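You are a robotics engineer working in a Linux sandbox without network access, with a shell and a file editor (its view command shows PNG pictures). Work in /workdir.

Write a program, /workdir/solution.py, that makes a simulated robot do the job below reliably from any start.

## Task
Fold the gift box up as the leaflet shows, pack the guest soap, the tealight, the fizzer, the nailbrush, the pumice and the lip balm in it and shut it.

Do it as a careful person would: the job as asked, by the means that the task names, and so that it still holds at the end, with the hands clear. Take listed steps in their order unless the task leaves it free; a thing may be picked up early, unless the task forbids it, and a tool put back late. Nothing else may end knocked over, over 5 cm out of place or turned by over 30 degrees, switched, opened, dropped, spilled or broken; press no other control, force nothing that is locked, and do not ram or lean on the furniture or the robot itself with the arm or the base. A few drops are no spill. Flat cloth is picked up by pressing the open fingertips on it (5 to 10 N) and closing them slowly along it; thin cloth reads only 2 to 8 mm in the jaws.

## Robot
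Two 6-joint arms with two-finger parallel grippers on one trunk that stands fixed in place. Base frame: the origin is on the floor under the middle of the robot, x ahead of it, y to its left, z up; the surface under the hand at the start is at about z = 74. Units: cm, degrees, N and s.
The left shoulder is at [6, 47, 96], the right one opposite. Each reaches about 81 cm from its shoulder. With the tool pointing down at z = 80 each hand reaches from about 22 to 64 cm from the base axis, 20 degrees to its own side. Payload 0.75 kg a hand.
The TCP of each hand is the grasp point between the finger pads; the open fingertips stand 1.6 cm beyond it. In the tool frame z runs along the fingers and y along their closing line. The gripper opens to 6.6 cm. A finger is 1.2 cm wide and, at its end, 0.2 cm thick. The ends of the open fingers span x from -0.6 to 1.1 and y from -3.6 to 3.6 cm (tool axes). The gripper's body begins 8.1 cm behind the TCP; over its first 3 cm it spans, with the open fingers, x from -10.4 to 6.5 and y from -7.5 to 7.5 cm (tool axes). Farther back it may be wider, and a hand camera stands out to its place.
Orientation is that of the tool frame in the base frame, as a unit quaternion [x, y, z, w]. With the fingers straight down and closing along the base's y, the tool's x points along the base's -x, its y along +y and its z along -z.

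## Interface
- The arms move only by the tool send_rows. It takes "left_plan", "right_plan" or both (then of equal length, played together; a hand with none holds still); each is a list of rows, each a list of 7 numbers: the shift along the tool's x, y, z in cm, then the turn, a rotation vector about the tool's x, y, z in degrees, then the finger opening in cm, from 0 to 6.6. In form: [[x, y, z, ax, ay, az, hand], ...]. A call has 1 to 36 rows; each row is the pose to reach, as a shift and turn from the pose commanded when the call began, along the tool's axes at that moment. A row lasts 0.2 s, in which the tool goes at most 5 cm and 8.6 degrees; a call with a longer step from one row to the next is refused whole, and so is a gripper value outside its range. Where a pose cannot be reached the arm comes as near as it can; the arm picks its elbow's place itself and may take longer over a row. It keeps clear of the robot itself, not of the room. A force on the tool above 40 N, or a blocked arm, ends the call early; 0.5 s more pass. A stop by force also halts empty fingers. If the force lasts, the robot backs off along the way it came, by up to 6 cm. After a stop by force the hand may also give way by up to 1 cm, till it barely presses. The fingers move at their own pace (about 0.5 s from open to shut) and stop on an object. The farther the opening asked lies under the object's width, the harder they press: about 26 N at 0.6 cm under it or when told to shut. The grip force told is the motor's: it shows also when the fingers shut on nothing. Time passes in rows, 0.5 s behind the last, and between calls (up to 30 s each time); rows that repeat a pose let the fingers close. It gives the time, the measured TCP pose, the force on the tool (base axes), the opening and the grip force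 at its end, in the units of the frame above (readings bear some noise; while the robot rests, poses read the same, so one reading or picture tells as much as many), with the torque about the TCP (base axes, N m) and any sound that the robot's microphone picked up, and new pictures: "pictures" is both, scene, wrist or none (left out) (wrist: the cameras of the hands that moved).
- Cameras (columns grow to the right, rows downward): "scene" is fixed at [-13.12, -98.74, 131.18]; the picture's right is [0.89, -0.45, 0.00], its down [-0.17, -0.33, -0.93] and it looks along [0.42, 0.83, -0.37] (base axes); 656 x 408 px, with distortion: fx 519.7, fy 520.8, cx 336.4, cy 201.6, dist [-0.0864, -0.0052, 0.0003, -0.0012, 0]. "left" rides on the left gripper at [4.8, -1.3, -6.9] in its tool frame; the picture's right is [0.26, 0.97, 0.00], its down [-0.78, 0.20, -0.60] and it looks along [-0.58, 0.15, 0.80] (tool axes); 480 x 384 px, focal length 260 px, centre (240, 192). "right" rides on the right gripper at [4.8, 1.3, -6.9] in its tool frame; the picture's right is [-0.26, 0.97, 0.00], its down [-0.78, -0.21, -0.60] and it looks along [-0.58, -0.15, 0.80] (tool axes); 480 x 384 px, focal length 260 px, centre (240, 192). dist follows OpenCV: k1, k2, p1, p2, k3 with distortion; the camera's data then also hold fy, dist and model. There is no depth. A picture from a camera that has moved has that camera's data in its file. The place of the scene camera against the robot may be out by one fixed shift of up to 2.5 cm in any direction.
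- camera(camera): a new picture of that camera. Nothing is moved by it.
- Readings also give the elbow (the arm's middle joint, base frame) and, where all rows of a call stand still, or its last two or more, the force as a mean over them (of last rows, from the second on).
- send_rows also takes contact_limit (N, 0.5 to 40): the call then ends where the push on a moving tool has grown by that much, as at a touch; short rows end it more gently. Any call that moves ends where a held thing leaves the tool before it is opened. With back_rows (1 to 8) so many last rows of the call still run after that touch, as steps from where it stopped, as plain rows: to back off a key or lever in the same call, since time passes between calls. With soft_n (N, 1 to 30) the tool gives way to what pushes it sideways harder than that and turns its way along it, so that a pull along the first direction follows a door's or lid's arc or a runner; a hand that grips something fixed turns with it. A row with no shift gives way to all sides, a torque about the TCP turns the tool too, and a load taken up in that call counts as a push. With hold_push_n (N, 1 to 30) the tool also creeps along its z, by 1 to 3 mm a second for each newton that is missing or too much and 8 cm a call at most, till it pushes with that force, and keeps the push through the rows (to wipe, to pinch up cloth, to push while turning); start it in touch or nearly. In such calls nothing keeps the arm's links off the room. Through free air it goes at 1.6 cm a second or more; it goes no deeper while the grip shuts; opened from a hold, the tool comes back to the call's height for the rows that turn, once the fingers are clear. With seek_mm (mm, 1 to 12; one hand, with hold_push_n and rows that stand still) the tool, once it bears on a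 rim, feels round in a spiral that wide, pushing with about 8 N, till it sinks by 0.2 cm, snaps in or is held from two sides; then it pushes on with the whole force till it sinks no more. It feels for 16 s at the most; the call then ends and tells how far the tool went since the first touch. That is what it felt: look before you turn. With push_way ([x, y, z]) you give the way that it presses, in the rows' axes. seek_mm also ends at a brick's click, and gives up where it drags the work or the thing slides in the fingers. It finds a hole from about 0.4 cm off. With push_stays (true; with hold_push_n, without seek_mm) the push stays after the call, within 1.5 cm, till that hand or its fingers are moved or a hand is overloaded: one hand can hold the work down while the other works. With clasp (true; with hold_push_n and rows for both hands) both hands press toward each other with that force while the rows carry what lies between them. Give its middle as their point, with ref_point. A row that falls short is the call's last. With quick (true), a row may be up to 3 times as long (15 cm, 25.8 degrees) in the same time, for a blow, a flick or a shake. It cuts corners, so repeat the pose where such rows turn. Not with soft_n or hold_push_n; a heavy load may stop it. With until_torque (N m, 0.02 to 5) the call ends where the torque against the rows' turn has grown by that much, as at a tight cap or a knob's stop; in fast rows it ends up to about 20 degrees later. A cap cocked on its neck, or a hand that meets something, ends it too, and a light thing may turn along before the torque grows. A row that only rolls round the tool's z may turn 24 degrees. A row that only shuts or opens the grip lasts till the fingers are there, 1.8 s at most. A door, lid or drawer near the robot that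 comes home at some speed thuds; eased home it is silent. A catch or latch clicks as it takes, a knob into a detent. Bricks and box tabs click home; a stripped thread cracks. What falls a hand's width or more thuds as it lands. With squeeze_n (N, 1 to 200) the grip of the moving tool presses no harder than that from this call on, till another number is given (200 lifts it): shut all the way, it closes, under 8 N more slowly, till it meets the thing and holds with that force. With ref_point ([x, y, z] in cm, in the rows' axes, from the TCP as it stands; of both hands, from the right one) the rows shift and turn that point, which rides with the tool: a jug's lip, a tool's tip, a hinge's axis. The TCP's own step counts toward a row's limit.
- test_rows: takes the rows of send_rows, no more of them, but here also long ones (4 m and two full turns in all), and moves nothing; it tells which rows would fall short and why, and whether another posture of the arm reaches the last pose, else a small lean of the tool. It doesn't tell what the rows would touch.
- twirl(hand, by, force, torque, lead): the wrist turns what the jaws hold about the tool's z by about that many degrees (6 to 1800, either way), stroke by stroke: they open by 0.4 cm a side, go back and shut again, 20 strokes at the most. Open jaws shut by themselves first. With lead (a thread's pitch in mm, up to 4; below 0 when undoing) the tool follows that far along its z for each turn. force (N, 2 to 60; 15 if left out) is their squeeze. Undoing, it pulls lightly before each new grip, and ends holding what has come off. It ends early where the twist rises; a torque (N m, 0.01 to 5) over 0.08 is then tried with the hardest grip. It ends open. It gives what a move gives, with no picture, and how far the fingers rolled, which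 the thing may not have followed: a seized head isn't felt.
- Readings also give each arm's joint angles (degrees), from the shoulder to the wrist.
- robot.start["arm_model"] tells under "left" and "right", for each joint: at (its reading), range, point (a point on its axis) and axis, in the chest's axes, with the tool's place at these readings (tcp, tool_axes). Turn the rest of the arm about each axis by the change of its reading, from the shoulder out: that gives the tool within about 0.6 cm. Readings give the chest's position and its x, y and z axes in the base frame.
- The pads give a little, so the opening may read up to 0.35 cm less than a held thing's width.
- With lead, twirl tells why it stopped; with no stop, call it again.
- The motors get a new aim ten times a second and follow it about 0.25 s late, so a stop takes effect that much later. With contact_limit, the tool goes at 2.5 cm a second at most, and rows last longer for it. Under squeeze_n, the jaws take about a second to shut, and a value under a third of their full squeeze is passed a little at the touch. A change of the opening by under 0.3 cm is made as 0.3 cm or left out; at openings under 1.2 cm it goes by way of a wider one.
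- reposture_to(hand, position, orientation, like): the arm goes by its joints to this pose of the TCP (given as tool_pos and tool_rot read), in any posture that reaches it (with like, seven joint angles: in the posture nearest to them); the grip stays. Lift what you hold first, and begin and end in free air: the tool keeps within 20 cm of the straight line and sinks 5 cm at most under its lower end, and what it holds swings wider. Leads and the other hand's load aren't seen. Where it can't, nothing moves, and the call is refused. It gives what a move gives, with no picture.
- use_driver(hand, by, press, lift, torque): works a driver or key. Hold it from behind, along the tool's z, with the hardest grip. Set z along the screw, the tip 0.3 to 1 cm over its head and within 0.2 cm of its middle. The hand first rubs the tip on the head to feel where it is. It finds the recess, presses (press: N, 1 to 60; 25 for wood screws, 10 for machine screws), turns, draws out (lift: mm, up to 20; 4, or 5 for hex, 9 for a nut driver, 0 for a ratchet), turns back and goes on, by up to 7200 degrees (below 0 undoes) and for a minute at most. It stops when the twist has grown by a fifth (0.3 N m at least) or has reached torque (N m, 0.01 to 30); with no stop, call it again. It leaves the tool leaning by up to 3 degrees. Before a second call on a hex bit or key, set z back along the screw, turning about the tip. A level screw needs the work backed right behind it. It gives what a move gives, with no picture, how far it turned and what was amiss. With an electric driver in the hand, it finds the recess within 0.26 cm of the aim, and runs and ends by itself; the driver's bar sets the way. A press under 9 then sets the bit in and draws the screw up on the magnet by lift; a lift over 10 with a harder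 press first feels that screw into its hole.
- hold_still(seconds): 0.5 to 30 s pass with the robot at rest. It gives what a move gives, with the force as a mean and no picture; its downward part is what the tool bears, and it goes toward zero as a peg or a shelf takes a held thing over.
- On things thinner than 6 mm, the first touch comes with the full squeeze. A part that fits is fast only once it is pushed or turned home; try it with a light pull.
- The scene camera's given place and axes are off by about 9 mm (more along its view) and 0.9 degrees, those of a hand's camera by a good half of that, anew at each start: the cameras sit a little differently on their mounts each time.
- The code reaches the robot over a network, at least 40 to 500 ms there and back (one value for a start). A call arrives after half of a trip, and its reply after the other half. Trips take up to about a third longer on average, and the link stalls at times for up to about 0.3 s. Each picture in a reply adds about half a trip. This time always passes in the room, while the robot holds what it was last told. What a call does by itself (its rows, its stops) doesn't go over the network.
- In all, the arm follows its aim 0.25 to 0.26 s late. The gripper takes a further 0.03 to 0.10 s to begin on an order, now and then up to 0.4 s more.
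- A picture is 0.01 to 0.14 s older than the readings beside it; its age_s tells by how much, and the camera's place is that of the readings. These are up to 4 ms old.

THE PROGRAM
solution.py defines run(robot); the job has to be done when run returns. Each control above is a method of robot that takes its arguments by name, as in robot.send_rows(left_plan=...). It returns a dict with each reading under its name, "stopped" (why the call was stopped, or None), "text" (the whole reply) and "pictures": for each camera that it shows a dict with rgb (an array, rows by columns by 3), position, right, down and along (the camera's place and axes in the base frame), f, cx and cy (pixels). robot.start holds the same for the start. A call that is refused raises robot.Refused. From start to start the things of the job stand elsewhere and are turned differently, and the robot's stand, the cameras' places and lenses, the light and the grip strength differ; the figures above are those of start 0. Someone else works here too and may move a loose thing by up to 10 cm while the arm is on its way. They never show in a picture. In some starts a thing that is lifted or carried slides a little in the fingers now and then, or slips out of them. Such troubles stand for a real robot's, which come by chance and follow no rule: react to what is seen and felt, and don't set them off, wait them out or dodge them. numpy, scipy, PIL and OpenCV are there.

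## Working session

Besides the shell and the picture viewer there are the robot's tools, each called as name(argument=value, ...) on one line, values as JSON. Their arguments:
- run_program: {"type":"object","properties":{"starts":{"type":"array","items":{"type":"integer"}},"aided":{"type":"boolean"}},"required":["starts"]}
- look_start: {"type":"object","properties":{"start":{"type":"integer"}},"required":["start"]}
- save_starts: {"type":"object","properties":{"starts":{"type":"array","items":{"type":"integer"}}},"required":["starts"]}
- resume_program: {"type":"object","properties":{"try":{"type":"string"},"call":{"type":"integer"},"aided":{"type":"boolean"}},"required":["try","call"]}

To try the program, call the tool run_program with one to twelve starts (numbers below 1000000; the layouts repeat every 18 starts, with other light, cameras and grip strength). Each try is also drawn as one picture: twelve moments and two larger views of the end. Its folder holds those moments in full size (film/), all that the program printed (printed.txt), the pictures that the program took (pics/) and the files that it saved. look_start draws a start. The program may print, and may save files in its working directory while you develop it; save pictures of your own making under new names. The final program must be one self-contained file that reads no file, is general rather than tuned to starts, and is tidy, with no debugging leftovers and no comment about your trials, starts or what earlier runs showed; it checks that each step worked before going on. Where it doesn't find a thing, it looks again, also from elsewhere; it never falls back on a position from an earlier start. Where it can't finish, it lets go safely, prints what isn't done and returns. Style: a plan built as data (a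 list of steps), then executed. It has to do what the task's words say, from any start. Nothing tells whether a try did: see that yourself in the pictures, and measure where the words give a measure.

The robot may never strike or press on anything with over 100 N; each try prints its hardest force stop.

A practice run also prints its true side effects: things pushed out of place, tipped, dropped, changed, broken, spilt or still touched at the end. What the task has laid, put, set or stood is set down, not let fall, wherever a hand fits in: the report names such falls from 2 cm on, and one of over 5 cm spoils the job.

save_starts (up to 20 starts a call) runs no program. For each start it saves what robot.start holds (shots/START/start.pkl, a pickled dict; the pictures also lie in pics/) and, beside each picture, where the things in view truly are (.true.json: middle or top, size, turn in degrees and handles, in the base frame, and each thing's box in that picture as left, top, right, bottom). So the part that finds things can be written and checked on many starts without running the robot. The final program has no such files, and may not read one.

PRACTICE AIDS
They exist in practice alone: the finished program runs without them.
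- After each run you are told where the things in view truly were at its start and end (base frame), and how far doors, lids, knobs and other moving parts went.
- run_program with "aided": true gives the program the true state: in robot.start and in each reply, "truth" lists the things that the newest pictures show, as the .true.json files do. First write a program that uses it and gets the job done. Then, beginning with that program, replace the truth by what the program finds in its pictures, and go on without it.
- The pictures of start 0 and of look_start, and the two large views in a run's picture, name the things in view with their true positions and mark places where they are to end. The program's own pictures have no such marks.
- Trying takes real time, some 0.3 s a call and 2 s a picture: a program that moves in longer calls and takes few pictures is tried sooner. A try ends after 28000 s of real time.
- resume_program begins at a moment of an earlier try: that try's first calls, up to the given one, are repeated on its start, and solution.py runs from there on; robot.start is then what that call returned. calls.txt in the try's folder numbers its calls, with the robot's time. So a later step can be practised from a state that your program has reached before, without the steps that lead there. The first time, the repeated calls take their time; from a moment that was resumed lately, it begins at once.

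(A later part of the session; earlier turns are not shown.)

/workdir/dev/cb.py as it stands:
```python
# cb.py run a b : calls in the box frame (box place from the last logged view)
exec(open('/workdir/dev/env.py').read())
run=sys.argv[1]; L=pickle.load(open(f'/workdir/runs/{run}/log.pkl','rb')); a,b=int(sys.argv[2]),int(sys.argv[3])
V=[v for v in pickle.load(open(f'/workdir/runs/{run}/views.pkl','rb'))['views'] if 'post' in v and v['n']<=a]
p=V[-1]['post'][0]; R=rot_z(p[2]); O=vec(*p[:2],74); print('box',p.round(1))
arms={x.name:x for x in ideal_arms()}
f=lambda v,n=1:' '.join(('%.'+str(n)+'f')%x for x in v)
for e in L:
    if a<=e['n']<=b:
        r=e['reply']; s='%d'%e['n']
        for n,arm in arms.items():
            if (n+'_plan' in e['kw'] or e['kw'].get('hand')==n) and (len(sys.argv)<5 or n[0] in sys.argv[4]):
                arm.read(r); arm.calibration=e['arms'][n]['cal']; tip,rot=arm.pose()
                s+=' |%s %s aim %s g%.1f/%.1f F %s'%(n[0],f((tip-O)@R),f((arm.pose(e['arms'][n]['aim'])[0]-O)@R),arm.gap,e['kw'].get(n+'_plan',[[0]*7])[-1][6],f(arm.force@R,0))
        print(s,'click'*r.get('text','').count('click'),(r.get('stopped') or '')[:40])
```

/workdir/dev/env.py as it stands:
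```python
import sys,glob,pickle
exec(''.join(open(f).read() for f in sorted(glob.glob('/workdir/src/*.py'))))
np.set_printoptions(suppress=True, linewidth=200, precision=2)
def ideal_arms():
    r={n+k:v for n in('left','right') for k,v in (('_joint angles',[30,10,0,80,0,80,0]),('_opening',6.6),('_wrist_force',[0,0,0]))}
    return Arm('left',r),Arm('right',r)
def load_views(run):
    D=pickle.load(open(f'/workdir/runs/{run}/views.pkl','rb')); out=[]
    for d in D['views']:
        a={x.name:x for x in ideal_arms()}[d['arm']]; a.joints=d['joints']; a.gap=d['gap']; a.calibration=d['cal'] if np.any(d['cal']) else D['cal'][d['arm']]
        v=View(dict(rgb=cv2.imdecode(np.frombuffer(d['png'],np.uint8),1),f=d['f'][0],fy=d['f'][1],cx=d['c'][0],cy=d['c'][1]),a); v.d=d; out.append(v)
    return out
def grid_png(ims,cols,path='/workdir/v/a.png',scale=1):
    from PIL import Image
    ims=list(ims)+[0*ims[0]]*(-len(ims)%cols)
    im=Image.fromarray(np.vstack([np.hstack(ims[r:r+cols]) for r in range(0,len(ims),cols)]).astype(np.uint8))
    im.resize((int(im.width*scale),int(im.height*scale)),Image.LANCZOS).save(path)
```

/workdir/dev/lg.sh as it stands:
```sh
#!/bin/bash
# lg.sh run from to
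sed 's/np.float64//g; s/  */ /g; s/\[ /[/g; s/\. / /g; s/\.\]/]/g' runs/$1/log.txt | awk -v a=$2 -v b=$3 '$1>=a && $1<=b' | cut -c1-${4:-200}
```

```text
truly, at the end (base frame, cm): gift box middle [38.6, 0.0, 74.2], turned 169.0 degrees; guest soap middle [29.0, 24.0, 74.9], turned 144.0 degrees; gift box inside top [38.6, -0.1, 74.3], turned 169.0 degrees; tealight middle [40.0, 23.4, 74.8], turned 177.0 degrees; fizzer middle [46.4, 22.3, 74.9], turned -63.0 degrees; nailbrush middle [34.4, -38.4, 74.9], turned -28.0 degrees; pumice middle [53.2, -33.5, 74.9], turned -71.0 degrees; lip balm middle [44.8, -44.4, 74.9], turned -175.0 degrees; gift box wall top middle [40.0, 7.0, 79.0], turned to 69.8 degrees (shut 90.0, open 0.0); gift box inner wall middle [39.9, 6.6, 76.8], turned to 108.2 degrees (shut 90.0, open 0.0); gift box front wall middle [40.0, 7.3, 76.5], turned to 89.7 degrees (shut 90.0, open 0.0); gift box right side middle [29.6, 1.8, 76.5], turned to 90.4 degrees (shut 90.0, open 0.0); gift box left side middle [47.6, -1.7, 76.5], turned to 90.1 degrees (shut 90.0, open 0.0); gift box right back ear middle [26.3, -6.9, 76.5], turned to -37.0 degrees (shut 90.0, open 0.0); gift box back wall middle [36.7, -9.6, 74.2], turned to -0.0 degrees (shut 90.0, open 0.0); gift box left back ear middle [47.2, -11.1, 76.5], turned to -33.0 degrees (shut 90.0, open 0.0)
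truly, parts that move: gift box lid turns from 90 (shut) to 0 (open) degrees: 0 at the start, 0 to 0 on the way, -0 at the end; gift box right lid wing turns from 90 (shut) to 0 (open) degrees: 0 at the start, 0 to 0 on the way, 0 at the end; gift box lid flap turns from 90 (shut) to 0 (open) degrees: 0 at the start, 0 to 0 on the way, 0 at the end; gift box back wall turns from 90 (shut) to 0 (open) degrees: -0 at the start, -0 to 0.2 on the way, -0 at the end; gift box right back ear turns from 90 (shut) to 0 (open) degrees: 0 at the start, -77.2 to 0 on the way, -37 at the end; gift box left lid wing turns from 90 (shut) to 0 (open) degrees: 0 at the start, 0 to 0 on the way, 0 at the end; gift box front wall turns from 90 (shut) to 0 (open) degrees: -0 at the start, -0 to 90.8 on the way, 89.7 at the end; gift box wall top turns from 90 (shut) to 0 (open) degrees: -0 at the start, -0 to 98.3 on the way, 69.8 at the end
55 fold up the near side: stopped in row 2 (right hand): the force on the tool passed its limit at 40 N (the read
179 roll the front wall over and lock it: TEST abort.
186 ^^^^
  File "solution.py", line 1880, in shared
    work, holds = make(box)
                  ~~~~^^^^^
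  File
                    ~~~~~~~^^^^^
  File "solution.py", line 1416, in rolling
    for fold, tilt in ((30, 40), (50, 40), (70, 35), (90, 25), (110, 10), (128, 0), (143, 0))[(rest > 45) + (rest > 55):]:
                      ~~~~~~~~~~~~~~~~~~~~~~~~~~~~~~~~~~~~~~~~~~~~~~~~~~~~~~~~~~~~~~~~~~~~~~~^^^^^^^^^^^^^^^^^^^^^^^^^^^^
TypeError: slice indices must be integers or None or have an __index__ method

reached step 4, call 186, t 433, real 1842

start 49: the program ran to its end; ended at 425 s after 171 calls; force stops 0; side effects: none; picture: runs/062_start49/film.png
truly, at the start (base frame, cm): gift box middle [47.9, 3.4, 74.1], turned 160.0 degrees; guest soap middle [40.4, 25.6, 74.9], turned -45.0 degrees; gift box inside top [47.8, 3.2, 74.3], turned 160.0 degrees; tealight middle [42.7, 32.4, 74.8], turned 81.0 degrees; fizzer middle [59.2, 23.1, 74.9], turned 1.0 degrees; nailbrush middle [66.3, -44.6, 74.9], turned 17.0 degrees; pumice middle [68.4, -20.2, 74.9], turned 47.0 degrees; lip balm middle [66.2, -36.1, 74.9], turned 142.0 degrees; gift box lid flap middle [38.3, -22.8, 74.1], turned to 0.0 degrees (shut 90.0, open 0.0); gift box left lid wing middle [51.1, -18.4, 74.1], turned to 0.0 degrees (shut 90.0, open 0.0); gift box lid middle [41.3, -14.5, 74.1], turned to -0.0 degrees (shut 90.0, open 0.0); gift box right lid wing middle [31.4, -11.2, 74.1], turned to 0.0 degrees (shut 90.0, open 0.0); gift box back wall middle [44.5, -5.8, 74.1], turned to -0.0 degrees (shut 90.0, open 0.0); gift box left back ear middle [55.3, -9.7, 74.1], turned to 0.0 degrees (shut 90.0, open 0.0); gift box right side middle [37.1, 7.3, 74.1], turned to 0.0 degrees (shut 90.0, open 0.0); gift box right front ear middle [40.5, 16.7, 74.1], turned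 to -0.0 degrees (shut 90.0, open 0.0)
truly, at the end (base frame, cm): gift box middle [40.6, 1.2, 74.1], turned 176.0 degrees; guest soap middle [40.5, 25.5, 74.9], turned -44.0 degrees; gift box inside top [40.5, 1.1, 74.3], turned 176.0 degrees; tealight middle [42.7, 32.4, 74.8], turned 81.0 degrees; fizzer middle [59.2, 23.1, 74.9], turned 1.0 degrees; nailbrush middle [66.3, -44.6, 74.9], turned 17.0 degrees; pumice middle [68.4, -20.2, 74.9], turned 47.0 degrees; lip balm middle [66.2, -36.1, 74.9], turned 142.0 degrees; gift box wall top middle [41.1, 8.3, 79.0], turned to 69.8 degrees (shut 90.0, open 0.0); gift box inner wall middle [41.1, 7.9, 76.8], turned to 108.2 degrees (shut 90.0, open 0.0); gift box front wall middle [41.1, 8.6, 76.5], turned to 89.8 degrees (shut 90.0, open 0.0); gift box right side middle [31.5, 1.9, 76.5], turned to 91.4 degrees (shut 90.0, open 0.0); gift box left side middle [49.7, 0.6, 76.5], turned to 90.0 degrees (shut 90.0, open 0.0); gift box right back ear middle [29.1, -7.0, 76.5], turned to -40.9 degrees (shut 90.0, open 0.0); gift box back wall middle [39.8, -8.5, 74.1], turned to 0.0 degrees (shut 90.0, open 0.0); gift box left back ear middle [50.0, -9.0, 76.5], turned to -22.8 degrees (shut 90.0, open 0.0)
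truly, parts that move: gift box lid flap turns from 90 (shut) to 0 (open) degrees: 0 at the start, 0 to 0 on the way, 0 at the end; gift box left lid wing turns from 90 (shut) to 0 (open) degrees: 0 at the start, 0 to 0.1 on the way, 0.1 at the end; gift box lid turns from 90 (shut) to 0 (open) degrees: -0 at the start, -0.1 to 0.1 on the way, -0 at the end; gift box right lid wing turns from 90 (shut) to 0 (open) degrees: 0 at the start, 0 to 0 on the way, 0 at the end; gift box back wall turns from 90 (shut) to 0 (open) degrees: -0 at the start, -0.1 to 0.1 on the way, 0 at the end; gift box left back ear turns from 90 (shut) to 0 (open) degrees: 0 at the start, -42.9 to 0.4 on the way, -22.8 at the end; gift box right side turns from 90 (shut) to 0 (open) degrees: 0 at the start, 0 to 161.3 on the way, 91.4 at the end; gift box right front ear turns from 90 (shut) to 0 (open) degrees: -0 at the start, -78.9 to 169.6 on the way, 89.6 at the end
166 roll the front wall over and lock it: TEST abort.
171 ^^^^
  File "solution.py", line 1880, in shared
    work, holds = make(box)
                  ~~~~^^^^^
  File
                    ~~~~~~~^^^^^
  File "solution.py", line 1416, in rolling
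    for fold, tilt in ((30, 40), (50, 40), (70, 35), (90, 25), (110, 10), (128, 0), (143, 0))[(rest > 45) + (rest > 55):]:
                      ~~~~~~~~~~~~~~~~~~~~~~~~~~~~~~~~~~~~~~~~~~~~~~~~~~~~~~~~~~~~~~~~~~~~~~~^^^^^^^^^^^^^^^^^^^^^^^^^^^^
TypeError: slice indices must be integers or None or have an __index__ method

reached step 4, call 171, t 425, real 1723

start 50: the program ran to its end; ended at 502 s after 180 calls; force stops 0; side effects: none; picture: runs/062_start50/film.png
truly, at the start (base frame, cm): gift box middle [45.6, 9.4, 74.1], turned 164.0 degrees; guest soap middle [55.0, 50.1, 74.9], turned -63.0 degrees; gift box inside top [45.5, 9.2, 74.3], turned 164.0 degrees; tealight middle [59.1, 28.1, 74.8], turned 160.0 degrees; fizzer middle [45.0, 35.1, 74.9], turned -40.0 degrees; nailbrush middle [53.5, -43.6, 74.9], turned 31.0 degrees; pumice middle [74.4, -30.0, 74.9], turned -125.0 degrees; lip balm middle [37.3, -35.9, 74.9], turned 52.0 degrees; gift box right lid wing middle [30.1, -6.3, 74.1], turned to 0.0 degrees (shut 90.0, open 0.0); gift box lid middle [40.3, -8.9, 74.1], turned to 0.0 degrees (shut 90.0, open 0.0); gift box lid flap middle [37.8, -17.4, 74.1], turned to 0.0 degrees (shut 90.0, open 0.0); gift box back wall middle [42.9, 0.0, 74.1], turned to -0.0 degrees (shut 90.0, open 0.0); gift box right back ear middle [31.8, 3.2, 74.1], turned to 0.0 degrees (shut 90.0, open 0.0); gift box left lid wing middle [50.3, -12.1, 74.1], turned to 0.0 degrees (shut 90.0, open 0.0); gift box left back ear middle [53.9, -3.2, 74.1], turned to 0.0 degrees (shut 90.0, open 0.0); gift box right side middle [34.5, 12.6, 74.1], turned to 0.0 degrees (shut 90.0, open 0.0)
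truly, at the end (base frame, cm): gift box middle [40.9, 3.3, 74.2], turned 179.0 degrees; guest soap middle [55.0, 50.1, 74.9], turned -63.0 degrees; gift box inside top [40.9, 3.1, 74.3], turned 179.0 degrees; tealight middle [59.1, 28.1, 74.8], turned 160.0 degrees; fizzer middle [45.0, 35.1, 74.9], turned -40.0 degrees; nailbrush middle [53.5, -43.6, 74.9], turned 31.0 degrees; pumice middle [74.4, -30.0, 74.9], turned -125.0 degrees; lip balm middle [37.3, -35.9, 74.9], turned 52.0 degrees; gift box inner wall middle [41.0, 11.1, 78.8], turned to 70.8 degrees (shut 90.0, open 0.0); gift box wall top middle [41.0, 13.5, 78.2], turned to 49.7 degrees (shut 90.0, open 0.0); gift box front wall middle [41.0, 12.2, 76.0], turned to 52.4 degrees (shut 90.0, open 0.0); gift box left front ear middle [47.3, 10.5, 76.6], turned to 86.6 degrees (shut 90.0, open 0.0); gift box right side middle [31.8, 3.4, 76.5], turned to 89.6 degrees (shut 90.0, open 0.0); gift box left side middle [50.1, 3.2, 76.5], turned to 88.9 degrees (shut 90.0, open 0.0); gift box right back ear middle [30.0, -5.7, 76.5], turned to -38.0 degrees (shut 90.0, open 0.0); gift box back wall middle [40.8, -6.5, 74.2], turned to 0.0 degrees (shut 90.0, open 0.0)
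truly, parts that move: gift box right lid wing turns from 90 (shut) to 0 (open) degrees: 0 at the start, 0 to 0 on the way, -0 at the end; gift box lid turns from 90 (shut) to 0 (open) degrees: 0 at the start, 0 to 0 on the way, -0 at the end; gift box lid flap turns from 90 (shut) to 0 (open) degrees: 0 at the start, 0 to 0 on the way, 0 at the end; gift box back wall turns from 90 (shut) to 0 (open) degrees: -0 at the start, -0.1 to 0.1 on the way, 0 at the end; gift box right back ear turns from 90 (shut) to 0 (open) degrees: 0 at the start, -77.7 to 0 on the way, -38 at the end; gift box left lid wing turns from 90 (shut) to 0 (open) degrees: 0 at the start, 0 to 0 on the way, 0 at the end; gift box left back ear turns from 90 (shut) to 0 (open) degrees: 0 at the start, -52 to 0.1 on the way, -33 at the end; gift box right side turns from 90 (shut) to 0 (open) degrees: 0 at the start, 0 to 160.9 on the way, 89.6 at the end
173 roll the front wall over and lock it: TEST abort.
180 ^^^^
  File "solution.py", line 1880, in shared
    work, holds = make(box)
                  ~~~~^^^^^
  File
                    ~~~~~~~^^^^^
  File "solution.py", line 1416, in rolling
    for fold, tilt in ((30, 40), (50, 40), (70, 35), (90, 25), (110, 10), (128, 0), (143, 0))[(rest > 45) + (rest > 55):]:
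                      ~~~~~~~~~~~~~~~~~~~~~~~~~~~~~~~~~~~~~~~~~~~~~~~~~~~~~~~~~~~~~~~~~~~~~~~^^^^^^^^^^^^^^^^^^^^^^^^^^^^
TypeError: slice indices must be integers or None or have an __index__ method

reached step 4, call 180, t 501, real 2074

start 51: the program ran to its end; ended at 407 s after 166 calls; force stops 0; side effects: none; picture: runs/062_start51/film.png
truly, at the start (base frame, cm): gift box middle [39.7, 0.5, 74.1], turned 155.0 degrees; guest soap middle [37.5, 29.7, 74.9], turned 149.0 degrees; gift box inside top [39.6, 0.3, 74.3], turned 155.0 degrees; tealight middle [34.0, 36.6, 74.8], turned 114.0 degrees; fizzer middle [48.4, 35.9, 74.9], turned 45.0 degrees; nailbrush middle [35.1, -38.5, 74.9], turned 71.0 degrees; pumice middle [47.9, -30.3, 74.9], turned -123.0 degrees; lip balm middle [60.8, -39.3, 74.9], turned -165.0 degrees; gift box right front ear middle [33.5, 14.4, 74.1], turned to -0.0 degrees (shut 90.0, open 0.0); gift box left lid wing middle [41.1, -21.5, 74.1], turned to 0.0 degrees (shut 90.0, open 0.0); gift box lid middle [31.7, -16.8, 74.1], turned to 0.0 degrees (shut 90.0, open 0.0); gift box right side middle [29.3, 5.3, 74.1], turned to 0.0 degrees (shut 90.0, open 0.0); gift box lid flap middle [28.0, -24.8, 74.1], turned to 0.0 degrees (shut 90.0, open 0.0); gift box front wall middle [43.8, 9.4, 74.1], turned to -0.0 degrees (shut 90.0, open 0.0); gift box wall top middle [45.0, 11.8, 74.1], turned to -0.0 degrees (shut 90.0, open 0.0); gift box left back ear middle [46.1, -13.2, 74.1], turned to 0.0 degrees (shut 90.0, open 0.0)
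truly, at the end (base frame, cm): gift box middle [43.0, 8.3, 74.1], turned 177.0 degrees; guest soap middle [37.5, 29.7, 74.9], turned 149.0 degrees; gift box inside top [43.0, 8.2, 74.3], turned 177.0 degrees; tealight middle [34.0, 36.6, 74.8], turned 114.0 degrees; fizzer middle [48.4, 35.9, 74.9], turned 45.0 degrees; nailbrush middle [35.1, -38.5, 74.9], turned 71.0 degrees; pumice middle [47.9, -30.3, 74.9], turned -123.0 degrees; lip balm middle [60.8, -39.3, 74.9], turned -165.0 degrees; gift box inner wall middle [43.6, 17.9, 79.6], turned to 58.0 degrees (shut 90.0, open 0.0); gift box right front ear middle [37.2, 15.8, 76.6], turned to 88.5 degrees (shut 90.0, open 0.0); gift box wall top middle [43.7, 19.4, 77.6], turned to 32.4 degrees (shut 90.0, open 0.0); gift box right side middle [33.8, 8.9, 76.5], turned to 88.9 degrees (shut 90.0, open 0.0); gift box front wall middle [43.6, 17.5, 75.7], turned to 41.0 degrees (shut 90.0, open 0.0); gift box left front ear middle [49.9, 15.4, 76.7], turned to 81.7 degrees (shut 90.0, open 0.0); gift box right back ear middle [31.6, -0.1, 76.5], turned to -39.0 degrees (shut 90.0, open 0.0); gift box left side middle [52.3, 7.8, 76.5], turned to 85.8 degrees (shut 90.0, open 0.0)
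truly, parts that move: gift box right front ear turns from 90 (shut) to 0 (open) degrees: -0 at the start, -78 to 168.5 on the way, 88.5 at the end; gift box left lid wing turns from 90 (shut) to 0 (open) degrees: 0 at the start, 0 to 0 on the way, 0 at the end; gift box lid turns from 90 (shut) to 0 (open) degrees: 0 at the start, -0.2 to 0 on the way, -0.2 at the end; gift box right side turns from 90 (shut) to 0 (open) degrees: 0 at the start, 0 to 161.1 on the way, 88.9 at the end; gift box lid flap turns from 90 (shut) to 0 (open) degrees: 0 at the start, 0 to 0.5 on the way, 0.5 at the end; gift box front wall turns from 90 (shut) to 0 (open) degrees: -0 at the start, -0 to 91.3 on the way, 41 at the end; gift box wall top turns from 90 (shut) to 0 (open) degrees: -0 at the start, -1.4 to 74.9 on the way, 32.4 at the end; gift box left back ear turns from 90 (shut) to 0 (open) degrees: 0 at the start, -53.5 to 0 on the way, -33.1 at the end
159 roll the front wall over and lock it: TEST abort.
166 ^^^^
  File "solution.py", line 1880, in shared
    work, holds = make(box)
                  ~~~~^^^^^
  File
                    ~~~~~~~^^^^^
  File "solution.py", line 1416, in rolling
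    for fold, tilt in ((30, 40), (50, 40), (70, 35), (90, 25), (110, 10), (128, 0), (143, 0))[(rest > 45) + (rest > 55):]:
                      ~~~~~~~~~~~~~~~~~~~~~~~~~~~~~~~~~~~~~~~~~~~~~~~~~~~~~~~~~~~~~~~~~~~~~~~^^^^^^^^^^^^^^^^^^^^^^^^^^^^
TypeError: slice indices must be integers or None or have an __index__ method

reached step 4, call 166, t 407, real 1709
```

```bash
cd /workdir; cat > dev/sp.sh <<'EOF'
#!/bin/bash
# sp.sh run from to : spy lines without the box place and the idle arm
sed 's/np.float64//g; s/  */ /g; s/\[ /[/g; s/\. / /g; s/\.\]/]/g' runs/$1/log.txt | awk -v a=$2 -v b=$3 '$1>=a && $1<=b' | grep -v 'miss\|glance\|prepared' | sed 's/ spy//; s/box \[[^]]*\]//; s/stopped in row.*hand)//' | sed "s/ $4 \[[^]]*\] F\[[^]]*\]//" | cut -d' ' -f1,3- | cut -c1-130
EOF
chmod +x dev/sp.sh; dev/sp.sh 062_start48 160 171 l; echo; dev/sp.sh 062_start44 154 174 r; echo;  dev/sp.sh 062_start51 142 160 r
```

```text
160  r [0.8 -27.9 34.5] F[2 -1 -3]
161  r [0.8 -27.8 34.6] F[3 -0 -4]
162  r [0.7 -27.8 34.6] F[2 0 -2]
163  r [0.7 -27.8 34.6] F[2 0 -2]
164  r [0 -18.8 6.4] F[2 2 2]
165 FW=75 IW=6 RFE=87 RS=83 WT=8  r [-0.2 -11 6.9] F[-8 -7 2]
166 FW=93 IW=12 LFE=118 RFE=114 WT=21  r [-0.4 -7.4 6.5] F[-8 -12 3]
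167 LS=82 RFE=116 RS=82 WT=44  r [-0.4 -6.4 5.5] F[-8 -10 6]
168 LFE=116 RFE=118 WT=66  r [-0.4 -6 4.4] F[-8 -9 7]
169 IW=22 LS=83 RS=83 WT=62  r [-0.1 -5.7 4.6] F[-14 -16 19]
170 !! : the force on the tool passed its limit at 40 N (the reading []
170 FW=92 IW=28 LS=84 RFE=117 RS=84 WT=61  r [-0.1 -5.5 5.1] F[6 5 3]
170 ## Trying to roll the front wall over and lock it: : the force on the tool passed its limit at 40 N (the readings are from aft
171 FW=52 IW=11 LFE=89 RFE=83 WT=33  r [-0.2 -8.7 8.6] F[9 9 -4]

154  l [-0.8 -30.7 34.4] F[7 -2 -4]
155  l [-0.8 -30.7 34.4] F[6 -2 -4]
156  l [-0.9 -30.7 34.4] F[6 -2 -4]
157  l [-0.9 -30.6 34.4] F[5 -2 -3]
158  l [-0.9 -30.6 34.4] F[5 -2 -3]
159  l [0.1 -18.5 6.3] F[0 0 1]
160 FW=69 IW=7 LS=86 RFE=89 WT=21  l [0.5 -11 6.8] F[8 -8 3]
161 FW=91 IW=12 LFE=91 RFE=91 WT=30  l [0.8 -7.2 6.5] F[8 -11 4]
162 IW=13 LFE=92 RFE=92 WT=50  l [0.7 -6.4 5.6] F[6 -9 6]
163 IW=14 LFE=94 LS=87 WT=68  l [0.7 -5.9 4.5] F[7 -8 6]
164 IW=13 LS=89 WT=89  l [0.5 -5.8 3.5] F[8 -6 6]
165 IW=21 LS=91 WT=99  l [0.5 -5.7 3 ] F[9 -14 5]
166 IW=29  l [0.5 -5.7 2.6] F[10 -18 9]
167 IW=44  l [0.3 -6 1.6] F[8 -14 10]
168 FW=90 IW=47 WT=98  l [0.3 -6 0.6] F[-0 -2 17]
169 IW=57  l [0.2 -6.4 0.6] F[-3 0 0]
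170 FW=89 IW=63 WT=96  l [0.2 -6.5 0.7] F[-3 0 -4]
171 IW=78 LS=90 WT=86  l [0.2 -6.7 0.7] F[-10 7 -2]
172 FW=90 IW=109 LS=89 WT=71  l [0.4 -7.4 0.6] F[-8 9 -1]
172 ## Trying to roll the front wall over and lock it: TEST abort.
173 IW=108 WT=70  l [0.5 -10.2 4.3] F[-10 15 -6]
174  l [0.4 -10.1 4.5] F[-8 10 -4]

142  l [0.1 -18.7 6.2] F[-1 1 3]
143 FW=66 IW=8 LFE=85 LS=83 WT=20  l [0.5 -11.5 7 ] F[8 -7 3]
144 FW=91 IW=11 LFE=98 RFE=105 RS=85 WT=27  l [1.2 -7.5 6.6] F[9 -10 4]
145 IW=12 LFE=99 RFE=107 WT=48  l [1.2 -6.4 5.6] F[8 -9 4]
146 IW=23 WT=58  l [1.1 -6.2 4.5] F[9 -9 8]
147 IW=45 LFE=96 LS=85 RFE=100 RS=86 WT=60  l [0.8 -5.9 3.6] F[8 -5 8]
148 IW=51 LFE=94 LS=88 RFE=94 RS=88 WT=73  l [0.8 -5.9 3.1] F[7 -11 6]
149 IW=56 WT=75  l [0.8 -5.8 2.7] F[10 -15 9]
150 !! : the held thing left the tool; the commanded pose is now the []
150 FW=88 IW=69 LFE=89 WT=74  l [0.6 -6.1 1.4] F[-3 3 -0]
151 FW=89 LFE=91 WT=72  l [0.6 -6 1.3] F[9 -15 7]
152 !! : the held thing left the tool; the commanded pose is now the []
152 IW=72 LFE=90 WT=74  l [0.6 -6.2 0.6] F[-5 4 4]
153 FW=88 LFE=89  l [0.5 -6.2 0.7] F[7 -13 18]
154 !! : the held thing left the tool; the commanded pose is now the []
154 FW=89 IW=109 LFE=90 WT=48  l [0.6 -6.6 0.6] F[-5 5 2]
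155 IW=110 WT=47  l [0.5 -6.6 0.6] F[9 -15 13]
156 IW=120 WT=38  l [0.6 -6.7 0.6] F[-8 5 -2]
157 FW=90 IW=122 WT=37  l [0.6 -6.7 0.6] F[-10 9 -2]
158 IW=126 WT=33  l [0.5 -6.7 0.6] F[-10 15 -4]
159 FW=91 IW=120 LS=89 RS=89 WT=59  l [0.5 -7.3 0.6] F[12 -10 6]
159 ## Trying to roll the front wall over and lock it: TEST abort.
160 FW=48 IW=68 LFE=84 LS=87 RFE=89 WT=38  l [0.7 -10.3 4.5] F[-7 8 -4]
```

```bash
cd /workdir; dev/lg.sh 062_start41 36 58 210 | grep -v '^57' ; dev/lg.sh 062_start41 57 57 200 | head -5; python dev/cb.py 062_start41 50 57; tail -22 runs/062_start41/calls.txt | cut -c1-150 | head -4
```

```text
36 102 miss [-0.08 0.51 0.12] F [10 1 -2]
37 107 miss [0.16 0.52 -0.27] F [13 2 -6]
39 113 glance r* #24 [(0.75)] RS=7~2 err [0 -0 0.2] | RS=9
42 121 miss [-0.42 0.06 0.35] F [14 7 3]
43 122 miss [-0.55 0.1 0.2 ] F [14 7 5]
44 122 miss [-0.55 0.25 -0.03] F [13 8 5]
45 123 miss [-0.19 0.32 0.29] F [14 10 13]
46 124 miss [0.08 0.26 0.83] F [20 17 23]
48 130 glance r* #25 [(0.85)] RS=77~2 RFE=-14~2 RBE=-17~2 err [0.3 -0.2 0.2] | RS=77
51 135 miss [-0.28 0.47 -0.1 ] F [12 10 2]
52 137 miss [-0.2 0.29 -0.11] F [14 8 2]
53 138 miss [-0.16 0.35 -0.18] F [13 8 4]
54 139 miss [0.25 0.33 0.28] F [19 12 16]
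55 140 !! stopped in row 2 (right hand): the force on the tool passed its limit at 40 N (the reading []
55 140 ## Trying to fold up the near side: stopped in row 2 (right hand): the force on the tool passed its limit at 40 N (the readings are from after the stop); the commanded pose is now the measured one.
57 145 REFUSED reposture_to it found no way there; nothing moved
57 145 REFUSED reposture_to it found no way there; nothing moved
57 145 REFUSED reposture_to it found no way there; nothing moved
57 145 ## Trying to fold up the near side: it found no way there; nothing moved.
57 145 REFUSED reposture_to it found no way there; nothing moved
box [  41.7    2.9 -165.8]
50 |l -3.0 0.4 1.1 aim -0.1 -1.1 -3.4 g0.0/0.0 F -1 -5 25 |r 5.9 0.8 4.3 aim 5.7 1.0 4.4 g6.6/6.6 F 5 2 1  
51 |l -2.9 0.3 1.0 aim -0.9 -1.4 -3.3 g0.0/0.0 F -8 6 23 |r 5.7 0.4 4.1 aim 5.4 0.4 4.3 g6.6/6.6 F 12 10 2  
52 |l -3.0 0.4 1.1 aim -0.3 -1.2 -3.4 g0.0/0.0 F -2 -4 24 |r 4.7 0.2 3.9 aim 3.8 1.1 4.0 g6.6/6.6 F 14 8 2  
53 |l -3.0 0.4 1.1 aim -0.0 -1.1 -3.4 g0.0/0.0 F -5 -2 24 |r 3.7 0.3 3.3 aim 2.6 1.5 3.0 g6.6/6.6 F 13 8 4  
54 |l -3.0 0.4 1.1 aim -0.4 -1.2 -3.4 g0.0/0.0 F -2 -2 22 |r 3.4 0.3 2.9 aim 2.4 1.4 1.5 g6.6/6.6 F 19 12 16  
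55 |l -2.9 0.4 1.1 aim -1.0 -1.5 -3.3 g0.0/0.0 F -1 -0 2 |r 3.3 0.2 2.6 aim 2.9 0.9 -0.2 g6.6/6.6 F -1 -0 2  stopped in row 2 (right hand): the force
56 |r 0.3 0.2 6.3 aim 0.3 0.1 6.6 g6.5/6.6 F 16 12 1  
57 |l -3.9 -1.5 6.9 aim -4.1 -1.3 7.4 g0.0/0.0 F -9 11 -6  
36 102.1 s send_rows
37 107.2 s send_rows
38 110.3 s send_rows
39 112.9 s send_rows
```

```bash
cd /workdir; grep -h '##' runs/062_start{48,35,46}/log.txt | cut -c1-150; for r in runs/06[12]_*; do echo "$r $(grep -h 'glance' $r/log.txt | awk '$1<150' | grep -o '| .*' | grep -o '[LR]S=[0-9]*' | tr '\n' ' ')"; done
```

```text
49 119 ## Trying to fold up the near side: stopped in row 2 (right hand): the force on the tool passed its limit at 40 N (the readings are from after 
68 154 ## Trying to fold up the near side: stopped in row 2 (right hand): the force on the tool passed its limit at 40 N (the readings are from after 
170 411 ## Trying to roll the front wall over and lock it: stopped in row 4 (right hand): the force on the tool passed its limit at 40 N (the readings
177 425 ## ^^^^
39 112 ## Trying to fold up the near side: the finger did not get under the left side.
87 238 ## Trying to fold up the near side: the left side springs back too far.
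105 284 ## Trying to fold up the near side: the finger did not get under the left side.
128 349 ## Trying to fold up the near side: the finger did not get under the left side.
255 704 ## Trying to roll the front wall over and lock it: TEST abort.
262 722 ## ^^^^
55 126 ## Trying to fold up the near side: stopped in row 2 (right hand): the force on the tool passed its limit at 40 N (the readings are from after 
179 418 ## Trying to roll the front wall over and lock it: TEST abort.
186 433 ## ^^^^
runs/061_start33 RS=11 RS=86 LS=14 LS=85 LS=86 LS=87 
runs/061_start34 RS=4 RS=13 RS=82 RS=93 RS=90 LS=6 LS=33 LS=85 RS=92 
runs/061_start35 LS=9 LS=84 LS=94 RS=13 RS=90 LS=90 LS=83 RS=89 
runs/061_start37 LS=11 LS=88 RS=11 RS=89 LS=87 
runs/061_start39 RS=12 RS=84 RS=94 RS=90 LS=14 LS=86 
runs/061_start40 RS=7 RS=84 RS=91 RS=90 LS=5 LS=33 LS=86 LS=87 RS=91 
runs/061_start42 RS=8 RS=23 RS=83 RS=93 LS=12 LS=84 LS=90 RS=90 LS=89 LS=90 
runs/061_start43 RS=12 RS=85 RS=93 RS=90 LS=8 LS=84 LS=85 RS=92 
runs/061_start44 RS=11 RS=85 LS=12 LS=85 
runs/061_start45 LS=13 LS=85 LS=94 LS=90 RS=12 RS=87 LS=92 LS=91 
runs/061_start47 RS=10 RS=85 LS=2 LS=37 LS=83 LS=87 LS=88 RS=86 LS=87 
runs/061_start48 LS=8 LS=84 LS=93 RS=11 RS=83 RS=90 LS=90 LS=86 RS=88 
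runs/062_start33 RS=3 RS=17 RS=78 RS=91 LS=14 LS=83 LS=91 RS=90 LS=92 RS=91 
runs/062_start35 LS=1 LS=2 LS=3 LS=12 
runs/062_start36 RS=17 RS=78 RS=86 LS=12 LS=86 RS=87 
runs/062_start37 LS=14 LS=87 RS=12 RS=88 RS=89 RS=88 LS=84 
runs/062_start38 RS=11 RS=78 RS=87 LS=7 LS=31 LS=84 LS=91 
runs/062_start41 RS=9 RS=77 
runs/062_start44 RS=12 RS=85 RS=93 RS=89 LS=12 LS=86 LS=87 RS=90 RS=92 
runs/062_start46 RS=8 RS=75 RS=84 RS=89 LS=13 LS=84 LS=90 RS=87 
runs/062_start48 LS=2 LS=13 LS=76 LS=83 LS=89 RS=7 RS=83 RS=89 LS=83 
runs/062_start49 RS=8 RS=75 RS=92 RS=90 LS=12 LS=83 LS=88 RS=92 
runs/062_start50 RS=7 RS=22 RS=81 RS=89 LS=14 LS=87 LS=88 RS=84 
runs/062_start51 RS=3 RS=22 RS=77 RS=86 RS=90 LS=13 LS=86 LS=87 RS=86 
```

```bash
cd /workdir && ls && wc -l src/*.py && ls runs 2>/dev/null | tail -20; ls -d */ | head -50
```

```text
dev
exp
pics
runs
shots
solution.py
src
src_055
src_056
src_061
src_old
start0
v
    98 src/a_geom.py
   131 src/b_arm.py
   124 src/c_hands.py
   165 src/d_box.py
   153 src/e_view.py
   163 src/f_track.py
   159 src/g_survey.py
   180 src/g_table.py
   105 src/h_stroke.py
   276 src/i_folds.py
   352 src/j_work.py
   537 src/k_steps.py
    66 src/l_plan.py
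  2509 total
061_start39
061_start40
061_start42
061_start43
061_start44
061_start45
061_start47
061_start48
062_start33
062_start35
062_start36
062_start37
062_start38
062_start41
062_start44
062_start46
062_start48
062_start49
062_start50
062_start51
dev/
exp/
pics/
runs/
shots/
src/
src_055/
src_056/
src_061/
src_old/
start0/
v/
```

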